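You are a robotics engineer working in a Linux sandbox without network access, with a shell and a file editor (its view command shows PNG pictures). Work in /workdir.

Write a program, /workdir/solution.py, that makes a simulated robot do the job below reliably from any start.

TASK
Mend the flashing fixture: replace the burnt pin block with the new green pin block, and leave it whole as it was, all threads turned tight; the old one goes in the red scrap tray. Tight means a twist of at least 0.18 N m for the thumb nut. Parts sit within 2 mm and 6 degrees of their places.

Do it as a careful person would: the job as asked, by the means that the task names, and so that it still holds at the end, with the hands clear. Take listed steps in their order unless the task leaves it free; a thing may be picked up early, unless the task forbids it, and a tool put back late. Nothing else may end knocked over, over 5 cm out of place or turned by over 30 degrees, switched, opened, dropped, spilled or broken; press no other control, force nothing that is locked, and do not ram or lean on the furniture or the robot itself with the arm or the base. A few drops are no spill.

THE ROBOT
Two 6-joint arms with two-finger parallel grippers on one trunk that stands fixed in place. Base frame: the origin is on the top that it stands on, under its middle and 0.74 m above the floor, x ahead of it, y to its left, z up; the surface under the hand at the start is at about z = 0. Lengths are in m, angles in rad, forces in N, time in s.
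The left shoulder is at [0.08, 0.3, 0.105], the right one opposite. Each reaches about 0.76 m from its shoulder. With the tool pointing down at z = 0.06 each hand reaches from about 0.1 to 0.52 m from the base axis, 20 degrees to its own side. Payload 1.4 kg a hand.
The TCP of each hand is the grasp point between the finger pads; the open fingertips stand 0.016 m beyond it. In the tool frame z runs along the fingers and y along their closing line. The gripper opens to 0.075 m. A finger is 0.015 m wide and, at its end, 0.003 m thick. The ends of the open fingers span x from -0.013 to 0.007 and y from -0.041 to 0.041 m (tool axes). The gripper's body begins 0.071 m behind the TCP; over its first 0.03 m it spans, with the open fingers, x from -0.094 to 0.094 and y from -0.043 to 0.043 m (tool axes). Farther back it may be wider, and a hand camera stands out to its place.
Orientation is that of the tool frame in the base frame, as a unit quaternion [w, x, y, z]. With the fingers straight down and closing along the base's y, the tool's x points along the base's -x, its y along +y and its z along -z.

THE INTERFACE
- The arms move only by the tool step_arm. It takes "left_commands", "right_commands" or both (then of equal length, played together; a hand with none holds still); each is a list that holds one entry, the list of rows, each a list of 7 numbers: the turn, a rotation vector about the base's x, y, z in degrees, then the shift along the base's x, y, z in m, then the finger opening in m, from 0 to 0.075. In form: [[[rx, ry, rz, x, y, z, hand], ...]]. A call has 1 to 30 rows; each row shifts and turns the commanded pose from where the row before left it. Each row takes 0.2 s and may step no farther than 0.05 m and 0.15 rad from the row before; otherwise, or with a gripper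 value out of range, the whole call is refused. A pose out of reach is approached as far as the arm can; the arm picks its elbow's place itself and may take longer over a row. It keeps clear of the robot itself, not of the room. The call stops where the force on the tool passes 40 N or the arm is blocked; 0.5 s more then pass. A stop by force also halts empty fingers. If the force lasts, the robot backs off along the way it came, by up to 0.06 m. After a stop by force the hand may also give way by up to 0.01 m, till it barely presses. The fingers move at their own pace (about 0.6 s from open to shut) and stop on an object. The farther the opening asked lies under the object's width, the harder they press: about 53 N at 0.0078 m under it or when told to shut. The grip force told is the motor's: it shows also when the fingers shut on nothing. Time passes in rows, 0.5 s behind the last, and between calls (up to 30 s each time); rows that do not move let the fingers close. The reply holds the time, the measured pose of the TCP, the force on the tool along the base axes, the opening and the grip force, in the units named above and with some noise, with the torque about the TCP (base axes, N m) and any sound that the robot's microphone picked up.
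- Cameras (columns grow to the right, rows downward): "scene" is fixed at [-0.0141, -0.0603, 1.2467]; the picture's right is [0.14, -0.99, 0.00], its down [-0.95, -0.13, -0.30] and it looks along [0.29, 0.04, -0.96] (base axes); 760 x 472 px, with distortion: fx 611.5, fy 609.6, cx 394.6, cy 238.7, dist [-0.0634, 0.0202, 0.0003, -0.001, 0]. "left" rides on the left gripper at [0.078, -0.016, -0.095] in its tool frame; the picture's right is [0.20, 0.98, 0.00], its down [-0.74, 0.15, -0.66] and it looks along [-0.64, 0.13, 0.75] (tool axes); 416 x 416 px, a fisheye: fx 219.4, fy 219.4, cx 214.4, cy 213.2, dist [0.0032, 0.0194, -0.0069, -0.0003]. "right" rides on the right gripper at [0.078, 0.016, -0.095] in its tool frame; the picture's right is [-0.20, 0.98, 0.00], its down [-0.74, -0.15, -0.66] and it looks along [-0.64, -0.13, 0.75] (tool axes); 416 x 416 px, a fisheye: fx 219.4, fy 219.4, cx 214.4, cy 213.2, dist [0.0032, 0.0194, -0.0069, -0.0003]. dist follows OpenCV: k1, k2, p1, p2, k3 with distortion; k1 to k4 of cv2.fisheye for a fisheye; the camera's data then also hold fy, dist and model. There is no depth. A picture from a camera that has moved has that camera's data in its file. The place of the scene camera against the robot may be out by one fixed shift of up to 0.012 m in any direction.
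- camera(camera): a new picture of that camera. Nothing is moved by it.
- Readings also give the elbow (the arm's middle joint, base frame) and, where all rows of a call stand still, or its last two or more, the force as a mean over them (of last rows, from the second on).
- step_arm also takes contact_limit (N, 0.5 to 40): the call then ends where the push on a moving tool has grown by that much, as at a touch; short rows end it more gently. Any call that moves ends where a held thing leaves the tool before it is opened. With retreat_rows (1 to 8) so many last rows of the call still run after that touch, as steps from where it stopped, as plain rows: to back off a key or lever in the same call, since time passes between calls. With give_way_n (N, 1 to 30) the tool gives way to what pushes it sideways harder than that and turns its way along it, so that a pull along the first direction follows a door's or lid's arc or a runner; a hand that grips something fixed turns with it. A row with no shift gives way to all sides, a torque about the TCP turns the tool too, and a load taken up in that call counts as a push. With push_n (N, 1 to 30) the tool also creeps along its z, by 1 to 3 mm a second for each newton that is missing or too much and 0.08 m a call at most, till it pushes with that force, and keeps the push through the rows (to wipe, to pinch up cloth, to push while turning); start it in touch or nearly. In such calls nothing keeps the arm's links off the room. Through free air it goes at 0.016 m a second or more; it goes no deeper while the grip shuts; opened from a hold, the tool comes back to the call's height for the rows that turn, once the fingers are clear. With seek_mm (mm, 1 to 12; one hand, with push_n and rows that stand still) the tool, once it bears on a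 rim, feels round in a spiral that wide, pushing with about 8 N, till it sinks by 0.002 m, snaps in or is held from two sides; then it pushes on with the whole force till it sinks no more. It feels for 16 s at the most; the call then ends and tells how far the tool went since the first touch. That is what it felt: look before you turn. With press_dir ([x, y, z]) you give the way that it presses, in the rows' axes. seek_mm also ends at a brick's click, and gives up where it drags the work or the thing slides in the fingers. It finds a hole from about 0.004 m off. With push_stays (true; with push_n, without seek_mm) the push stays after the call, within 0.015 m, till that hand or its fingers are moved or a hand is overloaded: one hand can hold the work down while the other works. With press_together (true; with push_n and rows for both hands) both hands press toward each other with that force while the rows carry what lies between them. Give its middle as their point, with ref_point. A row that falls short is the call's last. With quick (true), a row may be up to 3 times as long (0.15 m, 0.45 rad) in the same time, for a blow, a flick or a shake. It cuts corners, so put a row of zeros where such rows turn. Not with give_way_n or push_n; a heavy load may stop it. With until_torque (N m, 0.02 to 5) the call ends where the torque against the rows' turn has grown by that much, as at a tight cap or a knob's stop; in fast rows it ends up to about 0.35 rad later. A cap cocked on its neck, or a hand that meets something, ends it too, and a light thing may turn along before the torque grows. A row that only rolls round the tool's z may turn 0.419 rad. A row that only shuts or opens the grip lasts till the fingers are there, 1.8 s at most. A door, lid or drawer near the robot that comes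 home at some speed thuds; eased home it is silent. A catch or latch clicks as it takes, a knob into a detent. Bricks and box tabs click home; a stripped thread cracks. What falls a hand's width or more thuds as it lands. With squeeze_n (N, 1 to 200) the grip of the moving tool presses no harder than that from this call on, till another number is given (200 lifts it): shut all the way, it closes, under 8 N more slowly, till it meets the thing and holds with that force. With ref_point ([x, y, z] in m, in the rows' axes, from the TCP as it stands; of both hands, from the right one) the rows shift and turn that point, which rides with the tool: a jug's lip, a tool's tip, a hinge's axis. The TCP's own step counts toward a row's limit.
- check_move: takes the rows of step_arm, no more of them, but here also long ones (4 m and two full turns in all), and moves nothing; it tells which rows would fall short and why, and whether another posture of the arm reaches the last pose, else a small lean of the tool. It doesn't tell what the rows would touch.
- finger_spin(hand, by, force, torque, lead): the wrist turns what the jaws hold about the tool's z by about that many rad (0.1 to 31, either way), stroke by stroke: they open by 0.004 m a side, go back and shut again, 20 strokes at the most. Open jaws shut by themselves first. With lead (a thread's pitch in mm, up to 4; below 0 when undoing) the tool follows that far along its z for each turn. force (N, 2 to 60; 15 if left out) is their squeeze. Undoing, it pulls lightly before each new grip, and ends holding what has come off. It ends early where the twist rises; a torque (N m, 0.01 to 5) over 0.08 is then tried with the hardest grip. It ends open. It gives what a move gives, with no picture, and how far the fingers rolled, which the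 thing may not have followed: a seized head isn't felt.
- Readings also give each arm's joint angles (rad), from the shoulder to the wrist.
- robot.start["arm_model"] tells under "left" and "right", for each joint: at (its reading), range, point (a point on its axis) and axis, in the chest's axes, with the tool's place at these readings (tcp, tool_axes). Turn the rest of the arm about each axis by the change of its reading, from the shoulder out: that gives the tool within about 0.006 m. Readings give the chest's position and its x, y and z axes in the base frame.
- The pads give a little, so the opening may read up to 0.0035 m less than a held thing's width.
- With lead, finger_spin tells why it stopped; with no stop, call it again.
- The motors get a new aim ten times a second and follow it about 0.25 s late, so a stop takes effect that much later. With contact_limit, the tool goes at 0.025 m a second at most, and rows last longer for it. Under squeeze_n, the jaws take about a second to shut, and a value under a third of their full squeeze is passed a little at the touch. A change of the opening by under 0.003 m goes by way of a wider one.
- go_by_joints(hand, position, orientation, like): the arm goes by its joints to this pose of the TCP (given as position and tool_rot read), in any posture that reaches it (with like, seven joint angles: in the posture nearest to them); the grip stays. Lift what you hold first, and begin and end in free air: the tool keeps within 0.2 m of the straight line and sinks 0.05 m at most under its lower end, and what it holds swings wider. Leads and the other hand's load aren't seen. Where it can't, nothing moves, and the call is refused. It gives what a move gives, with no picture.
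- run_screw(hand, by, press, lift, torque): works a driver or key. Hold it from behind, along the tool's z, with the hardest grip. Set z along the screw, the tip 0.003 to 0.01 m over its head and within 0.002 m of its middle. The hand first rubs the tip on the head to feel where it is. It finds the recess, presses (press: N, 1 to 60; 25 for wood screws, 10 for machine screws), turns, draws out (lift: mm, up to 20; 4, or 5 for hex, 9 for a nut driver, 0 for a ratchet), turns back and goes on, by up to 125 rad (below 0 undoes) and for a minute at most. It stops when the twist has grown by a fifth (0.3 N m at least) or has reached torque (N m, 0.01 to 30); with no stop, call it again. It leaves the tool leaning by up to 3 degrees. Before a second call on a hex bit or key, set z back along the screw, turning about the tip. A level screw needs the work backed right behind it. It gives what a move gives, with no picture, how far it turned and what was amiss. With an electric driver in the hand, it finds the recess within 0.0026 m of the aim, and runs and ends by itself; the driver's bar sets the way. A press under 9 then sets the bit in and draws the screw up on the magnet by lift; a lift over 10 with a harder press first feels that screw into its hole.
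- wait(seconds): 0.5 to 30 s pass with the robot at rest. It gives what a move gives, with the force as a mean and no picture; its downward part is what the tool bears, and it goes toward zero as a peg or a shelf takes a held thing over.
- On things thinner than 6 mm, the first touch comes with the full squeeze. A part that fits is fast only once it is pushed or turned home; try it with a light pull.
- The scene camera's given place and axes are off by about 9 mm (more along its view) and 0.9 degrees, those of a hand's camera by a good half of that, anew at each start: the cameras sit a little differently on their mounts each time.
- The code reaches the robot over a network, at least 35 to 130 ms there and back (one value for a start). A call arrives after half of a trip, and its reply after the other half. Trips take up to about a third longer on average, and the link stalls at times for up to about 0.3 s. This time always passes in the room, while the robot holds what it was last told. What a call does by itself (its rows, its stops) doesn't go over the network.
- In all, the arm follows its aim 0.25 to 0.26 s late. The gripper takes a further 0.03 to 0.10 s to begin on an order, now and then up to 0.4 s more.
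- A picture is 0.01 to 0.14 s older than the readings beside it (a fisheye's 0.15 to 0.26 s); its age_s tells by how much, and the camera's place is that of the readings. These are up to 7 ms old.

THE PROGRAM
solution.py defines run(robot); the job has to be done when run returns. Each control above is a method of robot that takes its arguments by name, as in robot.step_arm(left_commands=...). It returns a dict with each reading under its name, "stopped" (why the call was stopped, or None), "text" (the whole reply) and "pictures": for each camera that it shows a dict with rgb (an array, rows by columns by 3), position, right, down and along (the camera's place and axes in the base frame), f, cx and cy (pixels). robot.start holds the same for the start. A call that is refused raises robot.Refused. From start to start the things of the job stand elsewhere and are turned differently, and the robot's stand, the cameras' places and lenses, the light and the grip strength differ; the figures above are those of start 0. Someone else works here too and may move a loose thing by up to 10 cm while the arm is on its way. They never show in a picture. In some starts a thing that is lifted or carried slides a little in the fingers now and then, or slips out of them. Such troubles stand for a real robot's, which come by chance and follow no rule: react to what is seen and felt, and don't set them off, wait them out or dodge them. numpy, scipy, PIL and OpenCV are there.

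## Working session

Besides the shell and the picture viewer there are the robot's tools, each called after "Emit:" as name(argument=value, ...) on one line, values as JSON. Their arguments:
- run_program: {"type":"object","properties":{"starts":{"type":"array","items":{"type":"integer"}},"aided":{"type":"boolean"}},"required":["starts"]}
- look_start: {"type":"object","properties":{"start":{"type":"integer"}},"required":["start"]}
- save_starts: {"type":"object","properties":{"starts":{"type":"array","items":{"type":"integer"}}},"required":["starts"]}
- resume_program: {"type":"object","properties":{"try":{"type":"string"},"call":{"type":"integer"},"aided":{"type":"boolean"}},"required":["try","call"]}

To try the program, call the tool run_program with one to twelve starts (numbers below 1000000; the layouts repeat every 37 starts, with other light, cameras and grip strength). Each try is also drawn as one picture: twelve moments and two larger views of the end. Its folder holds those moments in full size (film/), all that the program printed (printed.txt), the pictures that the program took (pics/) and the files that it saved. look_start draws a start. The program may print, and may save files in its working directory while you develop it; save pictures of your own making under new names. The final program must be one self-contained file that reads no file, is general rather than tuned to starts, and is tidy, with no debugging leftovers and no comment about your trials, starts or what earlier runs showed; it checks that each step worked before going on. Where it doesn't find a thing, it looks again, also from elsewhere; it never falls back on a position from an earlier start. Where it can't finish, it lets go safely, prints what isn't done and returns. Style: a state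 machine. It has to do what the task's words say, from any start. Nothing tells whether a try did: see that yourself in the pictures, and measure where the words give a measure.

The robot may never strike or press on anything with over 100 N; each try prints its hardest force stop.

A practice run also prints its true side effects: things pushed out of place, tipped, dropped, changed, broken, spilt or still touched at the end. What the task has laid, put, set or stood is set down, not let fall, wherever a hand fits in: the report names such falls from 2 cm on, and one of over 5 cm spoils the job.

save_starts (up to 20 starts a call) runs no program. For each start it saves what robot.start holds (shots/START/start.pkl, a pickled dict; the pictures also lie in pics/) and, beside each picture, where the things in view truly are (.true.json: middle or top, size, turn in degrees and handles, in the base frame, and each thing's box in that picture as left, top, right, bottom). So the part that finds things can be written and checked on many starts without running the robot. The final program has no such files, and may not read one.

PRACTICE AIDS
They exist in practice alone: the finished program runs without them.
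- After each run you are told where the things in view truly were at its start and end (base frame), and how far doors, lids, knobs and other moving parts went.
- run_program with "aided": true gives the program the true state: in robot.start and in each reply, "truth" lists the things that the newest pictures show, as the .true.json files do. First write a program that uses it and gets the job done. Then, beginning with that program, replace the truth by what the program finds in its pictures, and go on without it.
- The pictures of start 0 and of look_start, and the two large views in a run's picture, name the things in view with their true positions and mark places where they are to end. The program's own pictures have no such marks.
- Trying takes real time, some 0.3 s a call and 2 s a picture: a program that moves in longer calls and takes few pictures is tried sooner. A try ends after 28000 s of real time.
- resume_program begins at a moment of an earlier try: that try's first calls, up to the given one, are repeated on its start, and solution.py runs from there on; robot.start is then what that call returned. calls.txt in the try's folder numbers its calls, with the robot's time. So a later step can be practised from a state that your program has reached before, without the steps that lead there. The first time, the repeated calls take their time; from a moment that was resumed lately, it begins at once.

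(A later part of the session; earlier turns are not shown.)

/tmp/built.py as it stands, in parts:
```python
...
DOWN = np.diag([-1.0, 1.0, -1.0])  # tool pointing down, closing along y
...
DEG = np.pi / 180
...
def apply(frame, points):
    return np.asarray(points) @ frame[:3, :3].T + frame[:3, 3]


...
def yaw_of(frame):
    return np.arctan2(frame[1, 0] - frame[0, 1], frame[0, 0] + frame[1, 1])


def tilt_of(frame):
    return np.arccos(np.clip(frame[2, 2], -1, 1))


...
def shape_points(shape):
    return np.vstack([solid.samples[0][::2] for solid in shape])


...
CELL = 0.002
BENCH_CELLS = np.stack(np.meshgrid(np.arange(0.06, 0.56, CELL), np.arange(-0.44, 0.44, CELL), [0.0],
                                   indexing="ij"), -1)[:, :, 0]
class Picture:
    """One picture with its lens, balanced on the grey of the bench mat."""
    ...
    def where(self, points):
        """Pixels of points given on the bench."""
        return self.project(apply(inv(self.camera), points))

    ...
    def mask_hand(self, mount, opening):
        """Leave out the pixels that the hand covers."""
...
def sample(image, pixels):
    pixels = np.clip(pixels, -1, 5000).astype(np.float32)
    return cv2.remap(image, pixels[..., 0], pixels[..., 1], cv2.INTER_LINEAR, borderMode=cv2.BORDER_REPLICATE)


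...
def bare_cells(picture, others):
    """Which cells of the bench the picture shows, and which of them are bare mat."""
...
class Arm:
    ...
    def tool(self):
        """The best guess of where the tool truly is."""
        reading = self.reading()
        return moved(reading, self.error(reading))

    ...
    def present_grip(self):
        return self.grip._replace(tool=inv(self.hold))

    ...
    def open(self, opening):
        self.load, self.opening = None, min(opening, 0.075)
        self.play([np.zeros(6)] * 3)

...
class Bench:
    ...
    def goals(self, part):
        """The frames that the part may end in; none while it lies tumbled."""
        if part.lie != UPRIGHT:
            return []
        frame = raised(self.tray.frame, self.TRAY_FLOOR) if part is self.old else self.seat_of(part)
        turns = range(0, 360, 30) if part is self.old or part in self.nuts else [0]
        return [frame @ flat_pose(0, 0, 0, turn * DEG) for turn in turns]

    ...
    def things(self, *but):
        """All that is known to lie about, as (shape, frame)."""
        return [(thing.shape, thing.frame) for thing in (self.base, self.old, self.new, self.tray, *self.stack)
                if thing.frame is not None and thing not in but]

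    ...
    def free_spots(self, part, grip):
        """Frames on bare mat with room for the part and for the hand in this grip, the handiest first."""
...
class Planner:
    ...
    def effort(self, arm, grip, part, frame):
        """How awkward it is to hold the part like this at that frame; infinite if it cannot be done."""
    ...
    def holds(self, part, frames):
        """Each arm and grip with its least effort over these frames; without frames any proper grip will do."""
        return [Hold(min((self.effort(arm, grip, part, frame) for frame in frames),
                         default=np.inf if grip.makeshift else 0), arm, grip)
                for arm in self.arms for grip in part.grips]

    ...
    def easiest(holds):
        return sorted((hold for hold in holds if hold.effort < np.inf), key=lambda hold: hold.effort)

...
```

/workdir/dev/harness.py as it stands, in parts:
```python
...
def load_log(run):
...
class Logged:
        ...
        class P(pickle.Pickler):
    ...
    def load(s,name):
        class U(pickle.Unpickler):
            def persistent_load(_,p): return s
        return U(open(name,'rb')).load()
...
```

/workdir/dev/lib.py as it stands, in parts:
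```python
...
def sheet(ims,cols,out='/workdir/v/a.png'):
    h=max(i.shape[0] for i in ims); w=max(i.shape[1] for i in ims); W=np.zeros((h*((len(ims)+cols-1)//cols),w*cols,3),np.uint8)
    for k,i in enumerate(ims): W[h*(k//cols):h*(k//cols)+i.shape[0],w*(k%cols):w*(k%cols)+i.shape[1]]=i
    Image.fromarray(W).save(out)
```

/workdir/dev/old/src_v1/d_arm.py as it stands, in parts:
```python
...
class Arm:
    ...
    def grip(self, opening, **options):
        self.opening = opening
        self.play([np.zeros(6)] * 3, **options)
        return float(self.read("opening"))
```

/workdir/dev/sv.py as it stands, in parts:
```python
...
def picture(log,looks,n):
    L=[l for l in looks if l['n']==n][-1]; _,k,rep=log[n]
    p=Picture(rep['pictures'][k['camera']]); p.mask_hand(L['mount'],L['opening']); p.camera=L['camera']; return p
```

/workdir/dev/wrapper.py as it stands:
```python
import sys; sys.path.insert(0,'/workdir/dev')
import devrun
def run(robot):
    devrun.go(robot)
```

View /workdir/v/a.png

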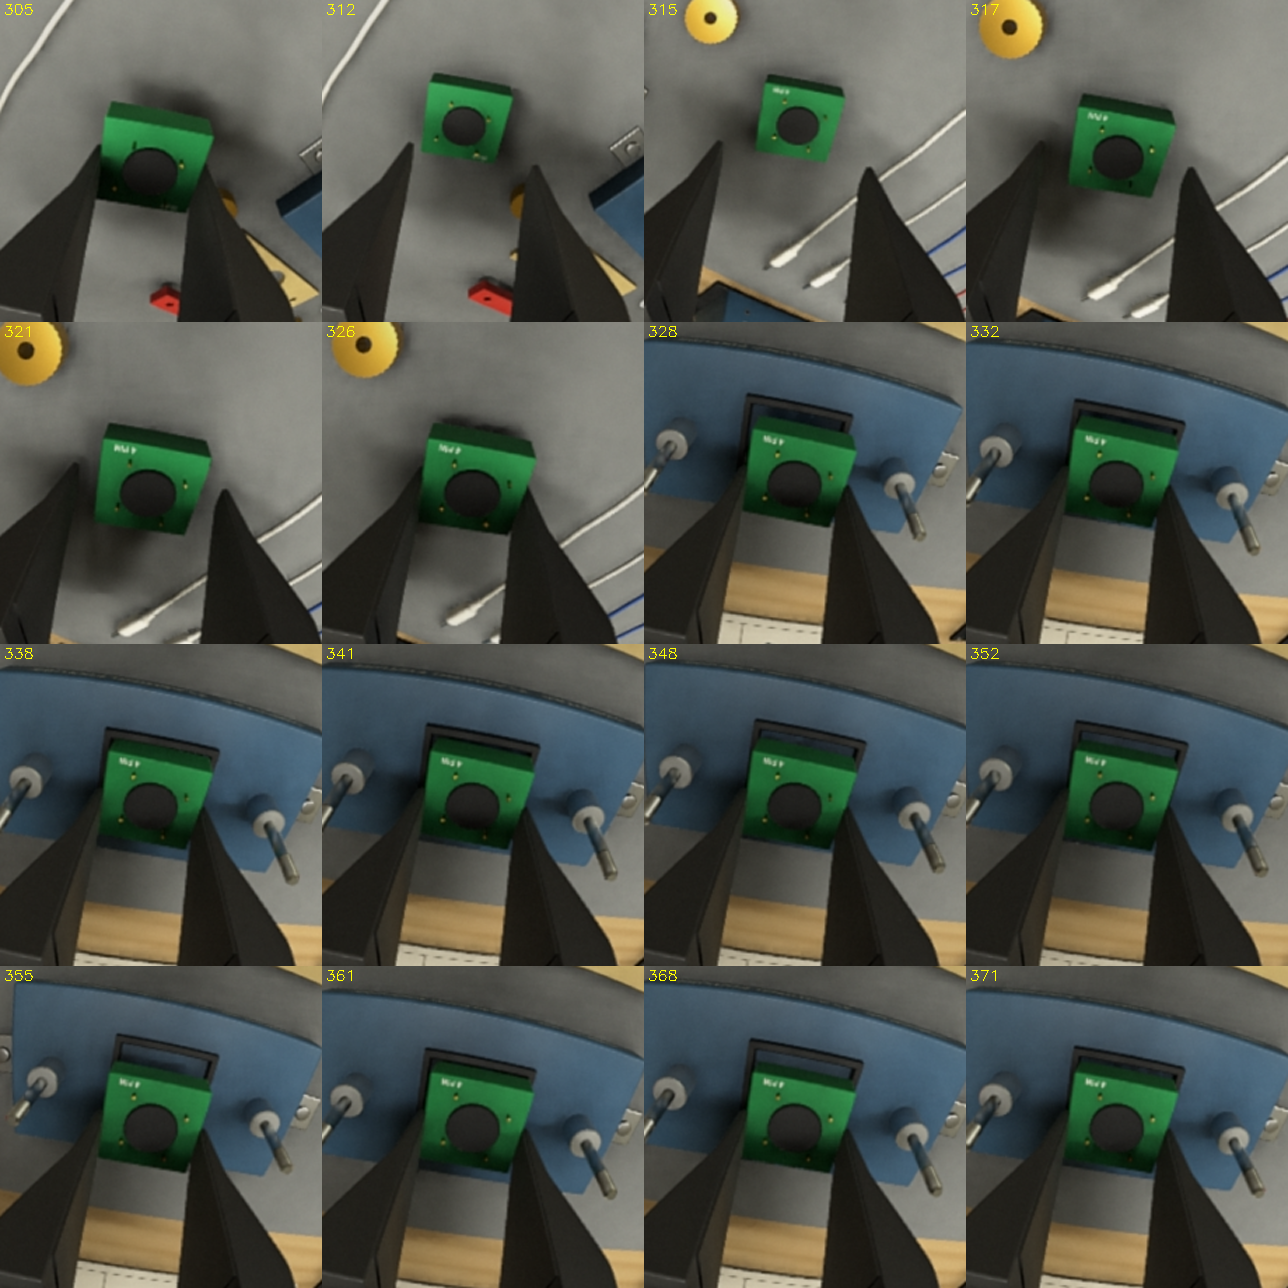

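```bash
cd /workdir; cp dev/wrapper.py solution.py; echo '{"stop":"job.bench.new.seated or sum(job.troubles.values())>=6 or max(job.visits.values())>=9"}' > dev/cfg.json
```

```text
(no output)
```

Emit:
run_program(starts=[90,92,87], aided=true)

```text
start 90: the program ran to its end; ended at 534 s after 263 calls; force stops 0; side effects: fx block is still touched; picture: runs/033_start90/film.png
truly, at the start (base frame, m): green pin block middle [0.308, 0.113, 0.009], turned 103.0 degrees; nest plate middle [0.3, -0.06, 0.037], turned -90.0 degrees; reference board middle [0.3, -0.06, 0.041], turned -90.0 degrees; red bridge middle [0.3, -0.06, 0.05], turned -90.0 degrees; thumb nut middle [0.3, -0.004, 0.066], turned -90.0 degrees; thumb nut middle [0.3, -0.116, 0.066], turned -90.0 degrees; red scrap tray top [0.29, -0.233, 0.004], turned -91.0 degrees; docked watch head middle [0.469, 0.37, 0.051], turned -20.0 degrees; blue plug middle [0.348, 0.295, 0.005], turned -90.0 degrees; blue plug middle [0.347, 0.341, 0.005], turned -90.0 degrees; white plug middle [0.351, 0.241, 0.005], turned -90.0 degrees; white plug middle [0.351, 0.195, 0.005], turned -90.0 degrees; red plug middle [0.348, 0.395, 0.005], turned -90.0 degrees; red scrap tray middle [0.29, -0.233, 0.014], turned -91.0 degrees; docked watch head middle [0.469, 0.462, 0.051], turned -20.0 degrees; red plug middle [0.347, 0.441, 0.005], turned -90.0 degrees
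truly, at the end (base frame, m): green pin block middle [0.323, 0.105, 0.105], turned 102.0 degrees; nest plate middle [0.167, -0.046, 0.003], turned -90.0 degrees; reference board middle [0.193, -0.187, 0.004], turned -89.0 degrees; red bridge middle [0.196, 0.065, 0.01], turned 180.0 degrees; thumb nut middle [0.364, 0.066, 0.007], turned 97.0 degrees; thumb nut middle [0.235, -0.104, 0.007], turned 24.0 degrees; burnt pin block middle [0.29, -0.231, 0.013], turned -92.0 degrees; red scrap tray top [0.29, -0.233, 0.004], turned -91.0 degrees; white plug middle [0.351, 0.195, 0.005], turned -90.0 degrees; red scrap tray middle [0.29, -0.233, 0.014], turned -91.0 degrees; white plug middle [0.351, 0.241, 0.005], turned -90.0 degrees; white lead middle [0.229, 0.218, 0.002]; blue plug middle [0.348, 0.295, 0.005], turned -90.0 degrees; fixture leaflet middle [0.533, -0.123, 0.133], turned -97.0 degrees; blue lead middle [0.229, 0.318, 0.002]; blue plug middle [0.347, 0.341, 0.005], turned -90.0 degrees
park, right thumb nut: it slipped out of the fingers
park, green pin block: there is no room to put the green pin block down
park, green pin block: there is no room to put the green pin block down
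park, green pin block: there is no room to put the green pin block down
park, green pin block: there is no room to put the green pin block down
park, green pin block: there is no room to put the green pin block down

start 92: the program ran to its end; ended at 584 s after 293 calls; force stops 0; side effects: none; picture: runs/033_start92/film.png
truly, at the start (base frame, m): green pin block middle [0.372, 0.149, 0.009], turned 109.0 degrees; nest plate middle [0.35, -0.01, 0.037], turned -90.0 degrees; reference board middle [0.35, -0.01, 0.041], turned -90.0 degrees; red bridge middle [0.35, -0.01, 0.05], turned -90.0 degrees; thumb nut middle [0.35, 0.046, 0.066], turned -90.0 degrees; thumb nut middle [0.35, -0.066, 0.066], turned -90.0 degrees; red scrap tray top [0.41, -0.192, 0.004], turned -74.0 degrees; white plug middle [0.401, 0.291, 0.005], turned -90.0 degrees; blue plug middle [0.398, 0.345, 0.005], turned -90.0 degrees; white plug middle [0.401, 0.245, 0.005], turned -90.0 degrees; blue plug middle [0.397, 0.391, 0.005], turned -90.0 degrees; red scrap tray middle [0.41, -0.192, 0.014], turned -74.0 degrees; white lead middle [0.279, 0.268, 0.002]; blue lead middle [0.279, 0.368, 0.002]; red plug middle [0.398, 0.445, 0.005], turned -90.0 degrees; red plug middle [0.397, 0.491, 0.005], turned -90.0 degrees
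truly, at the end (base frame, m): green pin block middle [0.35, -0.01, 0.027], turned -90.0 degrees; nest plate middle [0.237, -0.162, 0.013], turned -69.0 degrees; reference board middle [0.273, -0.137, 0.004], turned -90.0 degrees; red bridge middle [0.229, -0.009, 0.01], turned -89.0 degrees; thumb nut middle [0.263, 0.1, 0.007], turned 104.0 degrees; burnt pin block middle [0.412, -0.193, 0.013], turned 16.0 degrees; red scrap tray top [0.41, -0.192, 0.004], turned -74.0 degrees; red scrap tray middle [0.41, -0.192, 0.014], turned -74.0 degrees; fixture leaflet middle [0.635, -0.022, 0.133], turned -91.0 degrees; white plug middle [0.401, 0.245, 0.005], turned -90.0 degrees; white lead middle [0.279, 0.268, 0.002]; white plug middle [0.401, 0.291, 0.005], turned -90.0 degrees; blue plug middle [0.398, 0.345, 0.005], turned -90.0 degrees; blue lead middle [0.279, 0.368, 0.002]; blue plug middle [0.397, 0.391, 0.005], turned -90.0 degrees
park, red bridge: it slipped out of the fingers
the reference board does not show clearly in the fingers
park, nest plate: it slipped out of the fingers

start 87: the program ran to its end; ended at 620 s after 312 calls; force stops 0; side effects: none; picture: runs/033_start87/film.png
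truly, at the start (base frame, m): green pin block middle [0.249, 0.211, 0.009], turned -135.0 degrees; nest plate middle [0.35, 0.04, 0.037], turned -90.0 degrees; reference board middle [0.35, 0.04, 0.041], turned -90.0 degrees; red bridge middle [0.35, 0.04, 0.05], turned -90.0 degrees; thumb nut middle [0.35, 0.096, 0.066], turned -90.0 degrees; thumb nut middle [0.35, -0.016, 0.066], turned -90.0 degrees; burnt pin block middle [0.35, 0.04, 0.027], turned -90.0 degrees; red scrap tray top [0.298, -0.176, 0.004], turned -59.0 degrees; white plug middle [0.401, 0.295, 0.005], turned -90.0 degrees; white plug middle [0.401, 0.341, 0.005], turned -90.0 degrees; blue plug middle [0.398, 0.395, 0.005], turned -90.0 degrees; white lead middle [0.279, 0.318, 0.002]; blue plug middle [0.397, 0.441, 0.005], turned -90.0 degrees; red scrap tray middle [0.298, -0.176, 0.014], turned -59.0 degrees; blue lead middle [0.279, 0.418, 0.002]; docked watch head middle [0.519, 0.47, 0.051], turned -20.0 degrees
truly, at the end (base frame, m): green pin block middle [0.35, 0.04, 0.027], turned -90.0 degrees; nest plate middle [0.243, 0.039, 0.003], turned -90.0 degrees; reference board middle [0.312, 0.178, 0.004], turned -120.0 degrees; red bridge middle [0.173, 0.036, 0.01], turned -91.0 degrees; thumb nut middle [0.381, 0.178, 0.007], turned 89.0 degrees; thumb nut middle [0.274, -0.072, 0.007], turned 54.0 degrees; burnt pin block middle [0.301, -0.176, 0.013], turned 31.0 degrees; red scrap tray top [0.298, -0.176, 0.004], turned -59.0 degrees; red scrap tray middle [0.298, -0.176, 0.014], turned -59.0 degrees; fixture leaflet middle [0.61, 0.002, 0.133], turned -86.0 degrees; white plug middle [0.401, 0.295, 0.005], turned -90.0 degrees; white lead middle [0.279, 0.318, 0.002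]; white plug middle [0.401, 0.341, 0.005], turned -90.0 degrees; blue plug middle [0.398, 0.395, 0.005], turned -90.0 degrees; blue lead middle [0.279, 0.418, 0.002]; blue plug middle [0.397, 0.441, 0.005], turned -90.0 degrees
grasp, nest plate: it slipped out of the fingers
grasp, green pin block: it slipped out of the fingers
```

```bash
cd /workdir; for s in 90 92 87; do echo == $s; grep -v '^    nut' runs/033_start$s/trace.txt | tail -32 | cut -c1-150; done; ls runs/033_start90/st | tail -22 | tr '\n' ' '; cat dev/harness.py
```

```text
== 90
[167] pick r reference board 400s/29s [300.0, -60.0, 41.0] y-90.0 t0
[182] grasp r reference board 404s/7s [300.0, -59.0, 49.0] y-90.0 t1
    [190] lower True z-expected -4.0 xy [-1.85 -1.33]
[185] park r reference board 417s/19s [193.0, -187.0, 4.0] y-89.0 t0
[193] check r reference board 417s/1s [193.0, -187.0, 4.0] y-89.0 t0
[195] pick r nest plate 430s/18s [300.0, -60.0, 37.0] y-90.0 t0
[204] grasp r nest plate 436s/9s [302.0, -58.0, 77.0] y-90.0 t0
    [212] lower True z-expected -0.7 xy [-0.26 -1.13]
[207] park r nest plate 448s/17s [167.0, -46.0, 3.0] y-90.0 t0
[215] check r nest plate 448s/2s [167.0, -46.0, 3.0] y-90.0 t0
[217] pick r burnt pin block 463s/15s [300.0, -60.0, 27.0] y-90.0 t0
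[226] grasp r burnt pin block 467s/6s [300.0, -59.0, 34.0] y-90.0 t0
    [236] lower True z-expected -5.2 xy [-1.62  0.95]
[229] discard r burnt pin block 483s/26s [290.0, -231.0, 13.0] y-92.0 t0
[239] check r burnt pin block 483s/1s [290.0, -231.0, 13.0] y-92.0 t0
[242] pick l green pin block 492s/5s [308.0, 113.0, 9.0] y103.0 t0
[245] pick l green pin block 508s/18s [308.0, 113.0, 9.0] y103.0 t0
[256] grasp l green pin block 512s/6s [311.0, 112.0, 16.0] y103.0 t0
park, green pin block: there is no room to put the green pin block down
[259] park l green pin block 512s/3s [311.0, 112.0, 16.0] y103.0 t0
[259] recover l green pin block 517s/6s [313.0, 110.0, 38.0] y103.0 t0
park, green pin block: there is no room to put the green pin block down
[260] park l green pin block 517s/4s [313.0, 110.0, 38.0] y103.0 t0
[260] recover l green pin block 523s/7s [316.0, 108.0, 58.0] y103.0 t0
park, green pin block: there is no room to put the green pin block down
[261] park l green pin block 523s/4s [316.0, 108.0, 58.0] y103.0 t0
[261] recover l green pin block 528s/7s [320.0, 106.0, 81.0] y103.0 t1
park, green pin block: there is no room to put the green pin block down
[262] park l green pin block 528s/4s [320.0, 106.0, 81.0] y103.0 t1
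[262] recover l green pin block 534s/7s [323.0, 105.0, 105.0] y102.0 t1
park, green pin block: there is no room to put the green pin block down
[263] park l green pin block 534s/4s [323.0, 105.0, 105.0] y102.0 t1
== 92
[163] check r red bridge 373s/2s [229.0, -10.0, 10.0] y-89.0 t0
[164] find r red bridge 378s/8s [229.0, -10.0, 10.0] y-89.0 t0
    [181] lower True z-expected -1.1 xy [-0.01  0.33]
[167] pick r reference board 405s/32s [350.0, -10.0, 41.0] y-90.0 t0
[182] grasp r reference board 409s/7s [353.0, -7.0, 53.0] y-90.0 t1
the reference board does not show clearly in the fingers
    [190] lower True z-expected -4.0 xy [-1.07  0.14]
[185] park r reference board 422s/19s [273.0, -136.0, 4.0] y-90.0 t0
[193] check r reference board 422s/1s [273.0, -136.0, 4.0] y-90.0 t0
[195] pick r nest plate 431s/13s [351.0, -10.0, 37.0] y-90.0 t0
[202] grasp r nest plate 437s/9s [353.0, -7.0, 76.0] y-90.0 t1
park, nest plate: it slipped out of the fingers
[205] park r nest plate 441s/5s [237.0, -162.0, 13.0] y-69.0 t172
[206] recover r nest plate 444s/3s [237.0, -162.0, 13.0] y-69.0 t172
[208] check r nest plate 444s/3s [237.0, -162.0, 13.0] y-69.0 t172
[210] pick r burnt pin block 469s/24s [350.0, -10.0, 27.0] y-90.0 t0
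[222] grasp r burnt pin block 473s/7s [352.0, -8.0, 36.0] y-90.0 t0
    [232] lower True z-expected -5.3 xy [-0.04 -1.16]
[225] discard r burnt pin block 492s/30s [412.0, -193.0, 13.0] y16.0 t0
[235] check r burnt pin block 492s/2s [412.0, -193.0, 13.0] y16.0 t0
[238] pick l green pin block 501s/4s [372.0, 149.0, 9.0] y109.0 t0
[241] pick l green pin block 519s/20s [372.0, 149.0, 9.0] y109.0 t0
[253] grasp l green pin block 523s/7s [373.0, 148.0, 17.0] y108.0 t0
    [261] lower True z-expected -3.5 xy [-0.25  0.36]
[256] park l green pin block 539s/23s [293.0, 156.0, 9.0] y-30.0 t0
[264] check l green pin block 539s/1s [293.0, 156.0, 9.0] y-30.0 t0
[266] pick l green pin block 552s/16s [293.0, 156.0, 9.0] y-30.0 t0
[273] grasp l green pin block 556s/6s [293.0, 156.0, 17.0] y-31.0 t0
    [286] lower True z-expected -1.7 xy [-0.06  0.33]
[276] seat l green pin block 577s/33s [350.0, -10.0, 27.0] y-90.0 t0
    [293] seat off [0.14 0.09] -0.5 q0.82 [-0.27 -0.68] -0.2 q0.92 True
[289] verify l green pin block 584s/9s [350.0, -10.0, 27.0] y-90.0 t0
== 87
    [186] lower True z-expected -1.2 xy [-0.2  -1.09]
[177] pick l reference board 411s/20s [350.0, 40.0, 41.0] y-90.0 t0
[187] grasp l reference board 416s/8s [353.0, 37.0, 52.0] y-90.0 t1
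    [195] lower True z-expected -4.6 xy [-0.47 -0.17]
[190] park l reference board 430s/19s [312.0, 178.0, 4.0] y-120.0 t0
[198] check l reference board 430s/1s [312.0, 178.0, 4.0] y-120.0 t0
[200] pick l nest plate 450s/23s [351.0, 40.0, 37.0] y-90.0 t0
grasp, nest plate: it slipped out of the fingers
[212] grasp l nest plate 455s/7s [350.0, 40.0, 37.0] y-90.0 t0
[214] recover l nest plate 458s/3s [350.0, 40.0, 37.0] y-90.0 t0
[216] check l nest plate 458s/2s [350.0, 40.0, 37.0] y-90.0 t0
[218] pick l nest plate 474s/19s [350.0, 40.0, 37.0] y-90.0 t0
[228] grasp l nest plate 479s/10s [351.0, 39.0, 73.0] y-90.0 t0
    [236] lower True z-expected -2.8 xy [-0.18 -1.15]
[231] park l nest plate 493s/19s [243.0, 39.0, 3.0] y-90.0 t0
[239] check l nest plate 493s/1s [243.0, 39.0, 3.0] y-90.0 t0
[242] pick r burnt pin block 524s/27s [350.0, 40.0, 27.0] y-90.0 t0
[255] grasp r burnt pin block 528s/7s [352.0, 43.0, 40.0] y-90.0 t1
    [265] lower True z-expected -4.0 xy [-0.05 -0.61]
[258] discard r burnt pin block 551s/39s [301.0, -176.0, 13.0] y31.0 t0
[268] check r burnt pin block 551s/2s [301.0, -176.0, 13.0] y31.0 t0
[271] pick l green pin block 568s/13s [249.0, 211.0, 9.0] y-135.0 t0
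grasp, green pin block: it slipped out of the fingers
[278] grasp l green pin block 573s/6s [253.0, 210.0, 9.0] y-135.0 t0
[280] recover l green pin block 576s/3s [253.0, 210.0, 9.0] y-135.0 t0
[282] check l green pin block 576s/1s [253.0, 210.0, 9.0] y-135.0 t0
[284] pick l green pin block 593s/18s [253.0, 210.0, 9.0] y-135.0 t0
[294] grasp l green pin block 597s/6s [254.0, 209.0, 19.0] y-134.0 t1
    [305] lower True z-expected -0.1 xy [0.61 0.95]
[297] seat l green pin block 614s/26s [350.0, 40.0, 27.0] y-90.0 t0
    [312] seat off [ 0.26 -0.56] 0.1 q0.89 [0.69 0.1 ] 0.1 q0.90 True
[308] verify l green pin block 620s/9s [350.0, 40.0, 27.0] y-90.0 t0
0229_deliver.pkl 0229_discard.pkl 0239_check.pkl 0240_choose.pkl 0242_pick.pkl 0244_choose.pkl 0245_pick.pkl 0256_grasp.pkl 0259_deliver.pkl 0259_park.pkl 0259_recover.pkl 0260_deliver.pkl 0260_park.pkl 0260_recover.pkl 0261_deliver.pkl 0261_park.pkl 0261_recover.pkl 0262_deliver.pkl 0262_park.pkl 0262_recover.pkl 0263_deliver.pkl 0263_park.pkl """Development wrapper: logs every call, and can replay a log."""
import pickle,os
def load_log(run):
    import glob,numpy as np
    from PIL import Image
    log=pickle.load(open(run+'/log.pkl','rb')); cams=[(k['camera'],r) for n,k,r in log if n=='camera']
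    fs=sorted(glob.glob(run+'/pics/*.png'),key=lambda f:int(os.path.basename(f).split('_')[0])); fs=fs[len(fs)-len(cams):]
    for f,(c,r) in zip(fs,cams):
        assert f.endswith(c+'.png'),(f,c)
        if r['pictures'][c]['rgb'] is None: r['pictures'][c]['rgb']=np.asarray(Image.open(f).convert('RGB'))
    return log
class Logged:
    def __init__(s,robot):
        s.robot=robot; s.start=robot.start; s.Refused=robot.Refused; s.log=[('start',{},robot.start)]
    def __getattr__(s,name):
        if name.startswith('__'): raise AttributeError(name)
        def f(**k):
            r=getattr(s.robot,name)(**k); q=r
            if name=='camera':
                q=dict(r,pictures={c:dict(p,rgb=None) for c,p in r['pictures'].items()})
            s.log.append((name,k,q)); return r
        return f
    def save(s): pickle.dump(s.log,open('log.pkl','wb'))
    def truth(s,name):
        for e in s.log[::-1]:
            t=e[-1].get('truth')
            if t:
                t=[x for x in (t['things'] if isinstance(t,dict) else t) if x['name']==name and 'centre' in x]
                if t: return t
    def dump(s,obj,name):
        class P(pickle.Pickler):
            def persistent_id(_,o): return 'robot' if o is s else None
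        with open(name,'wb') as f: P(f).dump(obj)
    def load(s,name):
        class U(pickle.Unpickler):
            def persistent_load(_,p): return s
        return U(open(name,'rb')).load()
class Replay:
    """Plays a log back, whatever is asked."""
    class Refused(Exception): pass
    def __init__(s,path): s.log=load_log(os.path.dirname(path)); s.start=s.log[0][2]; s.i=0
    def __getattr__(s,name):
        if name.startswith('__'): raise AttributeError(name)
        def f(**k):
            s.i+=1; assert s.log[s.i][0]==name,(s.i,name,s.log[s.i][0]); return s.log[s.i][2]
        return f
```

```bash
cd /workdir/dev; cat > t19.py <<'E'
from lib import *
from harness import *
run='../runs/033_start90'
class R:
    start=pickle.load(open(run+'/log.pkl','rb'))[0][2]
    class Refused(Exception): pass
    def check_move(s,**k): return {"text":""}
import __main__,lib
r=Logged(R())
job,name,n=r.load(run+'/st/0244_choose.pkl'); b=job.bench; P=job.planner; part=b.new
print('base',b.base.frame[:3,3],'new',part.frame[:3,3],yaw_of(part.frame)/DEG)
here=P.holds(part,[part.frame]); there=P.holds(part,b.goals(part))
for a,c in zip(here,there):
    if min(a.effort,c.effort)<9: print(a.arm.hand[0],a.grip.kind.turn,round(tilt_of(a.grip.tool[:3,:3]@DOWN)/DEG),round(a.effort,1),round(c.effort,1))
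job,name,n=r.load(run+'/st/0259_park.pkl'); b=job.bench; P=job.planner; part=b.new; arm=job.arm; grip=arm.present_grip()
print('grip',grip.kind,'goal',[P.effort(arm,grip,part,g) for g in b.goals(part)])
fs=b.free_spots(part,grip); print(len(fs))
onward=P.easiest(P.holds(part,b.goals(part)))
print([(h.arm.hand[0],h.grip.kind.turn,round(h.effort,1)) for h in onward])
ok=[(k,s,P.effort(arm,grip,part,s)) for k,s in enumerate(fs)]; ok=[x for x in ok if x[2]<np.inf]; print(len(ok),[x[0] for x in ok[:10]])
res=[]
for k,s,e in ok:
    for j,h in enumerate(onward):
        f=P.effort(h.arm,h.grip,part,s)
        if f<np.inf: res.append((e+f+h.effort,k,j,e,f,s))
for x in sorted(res,key=lambda x:x[0])[:8]: print(np.array(x[:5]),x[5][:2,3]*1000,yaw_of(x[5])/DEG)
room=b.room(part); im=np.stack([np.clip(room*5000,0,255)]*3,-1).astype(np.uint8); im[...,2]=np.maximum(im[...,2],b.bare*90)
for sh,fr in b.things():
    c=(apply(fr,shape_points(sh))-BENCH_CELLS[0,0])[:,1::-1]/CELL; cv2.polylines(im,[cv2.convexHull(np.round(c).astype(np.int32))],True,(255,200,0))
for k,s,e in ok: c=((s[:3,3]-BENCH_CELLS[0,0])[1::-1]/CELL).round().astype(int); im[c[1],c[0]]=(255,0,0)
sheet([cv2.resize(im[::-1,::-1],None,fx=2,fy=2,interpolation=0)],1)
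E
time python3 t19.py
```

```text
base [ 0.31 -0.05  0.  ] new [0.32 0.12 0.  ] -167.3830868795553
l 0 0 inf 0.9
l 0 10 inf 1.3
l 0 20 inf 1.9
l 90 0 0.0 inf
l 90 10 3.5 inf
l 90 10 0.7 inf
l 90 20 1.3 inf
l 180 0 0.0 inf
l 180 10 0.7 inf
l 180 10 0.7 inf
l 180 20 1.8 3.4
l 180 20 1.3 inf
l 270 0 inf 1.1
l 270 10 inf 1.3
l 270 20 inf 1.9
r 0 0 inf 0.0
r 0 10 inf 0.8
r 0 10 inf 0.7
r 0 20 inf 3.6
r 0 20 inf 1.3
r 90 0 inf 0.0
r 90 10 inf 0.8
r 90 10 inf 0.7
r 90 20 inf 3.4
r 90 20 inf 1.3
grip Kind(place=(0, 0, 0.0095), turn=180) goal [inf]
378
[('r', 90, np.float64(0.0)), ('r', 0, np.float64(0.0)), ('r', 0, np.float64(0.7)), ('r', 90, np.float64(0.7)), ('r', 90, np.float64(0.8)), ('r', 0, np.float64(0.8)), ('l', 0, np.float64(0.8)), ('l', 270, np.float64(1.1)), ('l', 270, np.float64(1.3)), ('l', 0, np.float64(1.3)), ('r', 0, np.float64(1.3)), ('r', 90, np.float64(1.3)), ('l', 270, np.float64(1.9)), ('l', 0, np.float64(1.9)), ('l', 180, np.float64(3.4)), ('r', 90, np.float64(3.4)), ('r', 0, np.float64(3.6))]
229 [5, 9, 10, 12, 15, 17, 18, 20, 22, 24]
[  0.85 287.     6.     0.01   0.  ] [270. 204.] 59.87698419817598
[  0.85 319.     6.     0.01   0.  ] [270. 204.] -120.12301580182398
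[  0.85 204.     6.     0.01   0.  ] [256. 190.] 59.87698419817598
[  0.85 241.     6.     0.01   0.  ] [256. 190.] -120.12301580182398
[ 0.85 75.    6.    0.01  0.  ] [242. 176.] 59.87698419817598
[  0.85 114.     6.     0.01   0.  ] [242. 176.] -120.12301580182398
[  0.85 181.     6.     0.01   0.  ] [256. 204.] 59.87698419817598
[  0.85 227.     6.     0.01   0.  ] [256. 204.] -120.12301580182398
real	0m18.861s
user	0m18.691s
sys	0m0.168s
```

View /workdir/v/a.png

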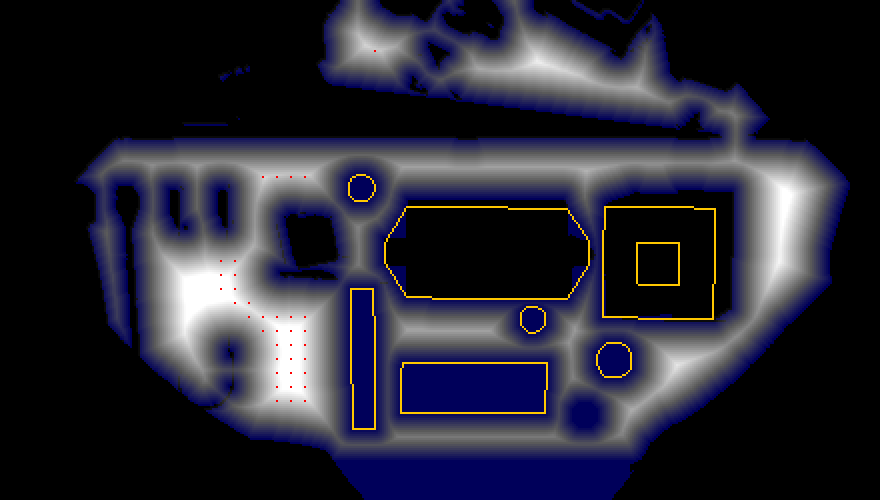

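```bash
cd /workdir/dev; cat > t20.py <<'E'
from lib import *
from harness import *
ims=[]
for run in sys.argv[1:]:
    run=glob.glob('../runs/'+run)[0]
    class R:
        start=None
        class Refused(Exception): pass
    r=Logged(R())
    job,name,n=r.load(glob.glob(run+'/st/*_allot.pkl')[0]); b=job.bench
    im=np.stack([b.bare*160]*3,-1).astype(np.uint8)
    for sh,fr in b.things():
        c=(apply(fr,shape_points(sh))-BENCH_CELLS[0,0])[:,1::-1]/CELL; cv2.polylines(im,[cv2.convexHull(np.round(c).astype(np.int32))],True,(255,200,0))
    ims.append(im[::-1,::-1])
sheet(ims,3)
E
python3 t20.py 033_start90 033_start92 033_start87 031_start60 031_start61 031_start62 031_start63 031_start74 031_start75 031_start76 031_start77 031_start78
```

```text
(no output)
```

View /workdir/v/a.png

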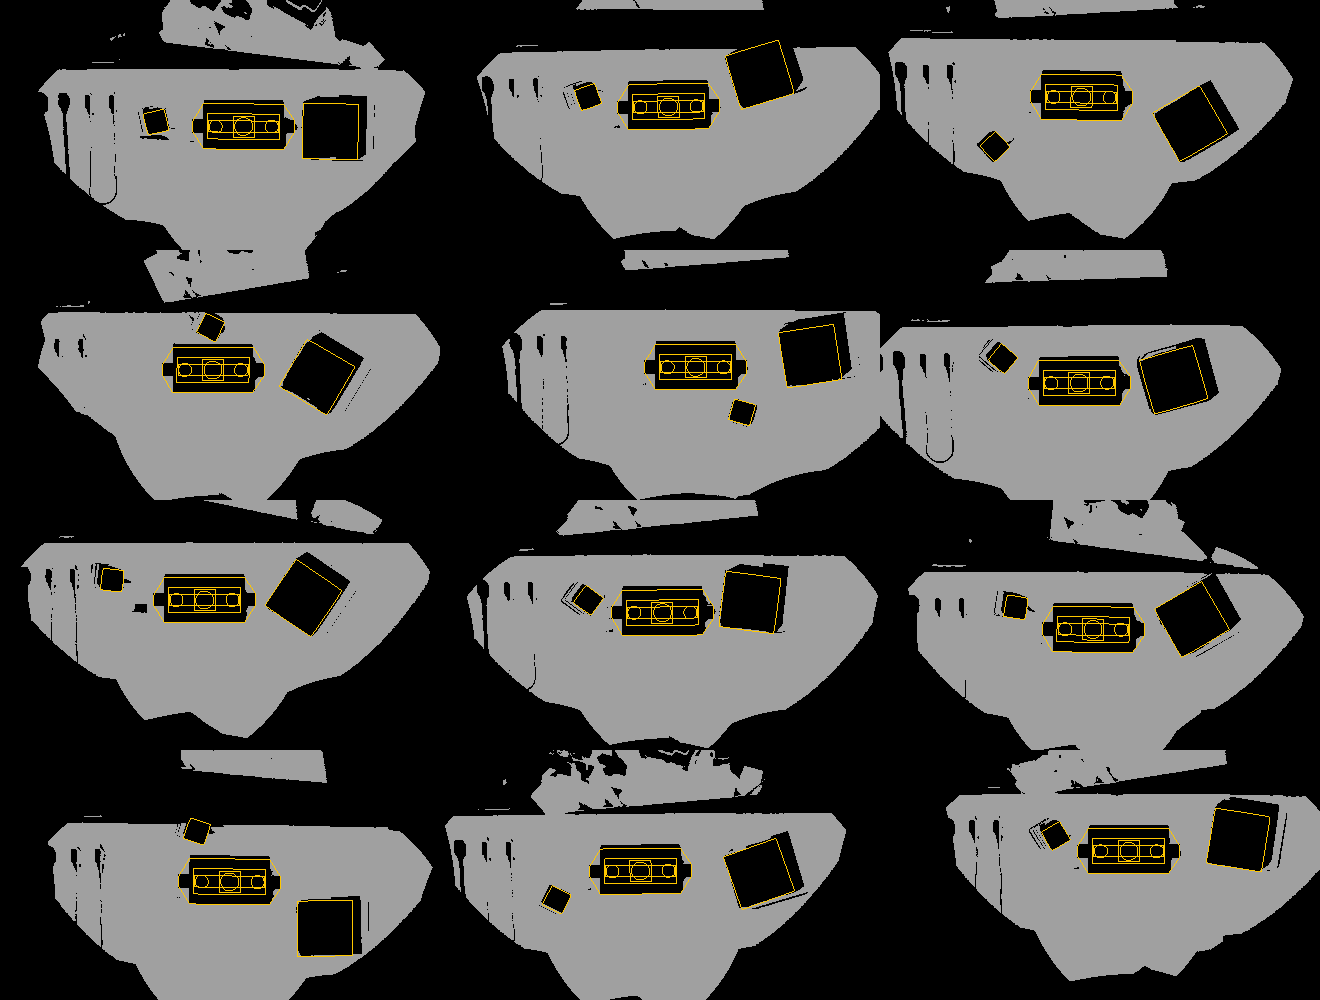

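```bash
cd /workdir/dev; cat ed.py; cat > t21.py <<'E'
from lib import *
from harness import *
def bare2(picture, others):
    seen,bare=bare_cells(picture,others)
    light=cv2.GaussianBlur(picture.image.mean(2),(0,0),0.7)
    ridge=cv2.morphologyEx(light,cv2.MORPH_TOPHAT,np.ones((7,7)))/(light+0.1)
    ridge=sample(cv2.dilate(ridge,np.ones((3,3))),picture.where(BENCH_CELLS))
    return seen,bare&(ridge<TH)
TH=float(sys.argv[1]); ims=[]
for run in sys.argv[2:]:
    run=glob.glob('../runs/'+run)[0]
    class R:
        start=None
        class Refused(Exception): pass
    r=Logged(R())
    job,name,n=r.load(glob.glob(run+'/st/*_allot.pkl')[0]); b=job.bench
    log=load_log(run); b.bare[:]=False
    for l in pickle.load(open(run+'/looks.pkl','rb')):
        if l['n']>n: break
        p=Picture(log[l['n']][2]['pictures'][l['hand']]); p.mask_hand(l['mount'],l['opening']); p.camera=l['camera']
        seen,bare=bare2(p,b.things()); b.bare[seen]=bare[seen]
    im=np.stack([b.bare*160]*3,-1).astype(np.uint8)
    ims.append(im[::-1,::-1])
sheet(ims,3)
E
time python3 t21.py 0.12 033_start90 033_start92 033_start87 031_start60 031_start61 031_start62 031_start63 031_start74 031_start75 031_start76 031_start77 031_start78
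```

```text
def sub(f,a,b):
    f='/workdir/dev/src/'+[x for x in __import__('os').listdir('/workdir/dev/src') if x.startswith(f)][0]
    s=open(f).read(); assert s.count(a)==1,(f,s.count(a),a); open(f,'w').write(s.replace(a,b))
def cut(f,a,z,b):
    """replace from a up to (not including) z"""
    f='/workdir/dev/src/'+[x for x in __import__('os').listdir('/workdir/dev/src') if x.startswith(f)][0]
    s=open(f).read(); assert s.count(a)==1,(f,s.count(a),a); i=s.index(a); j=s.index(z,i+1) if z else len(s); open(f,'w').write(s[:i]+b+s[j:])
real	0m22.843s
user	0m22.183s
sys	0m0.441s
```

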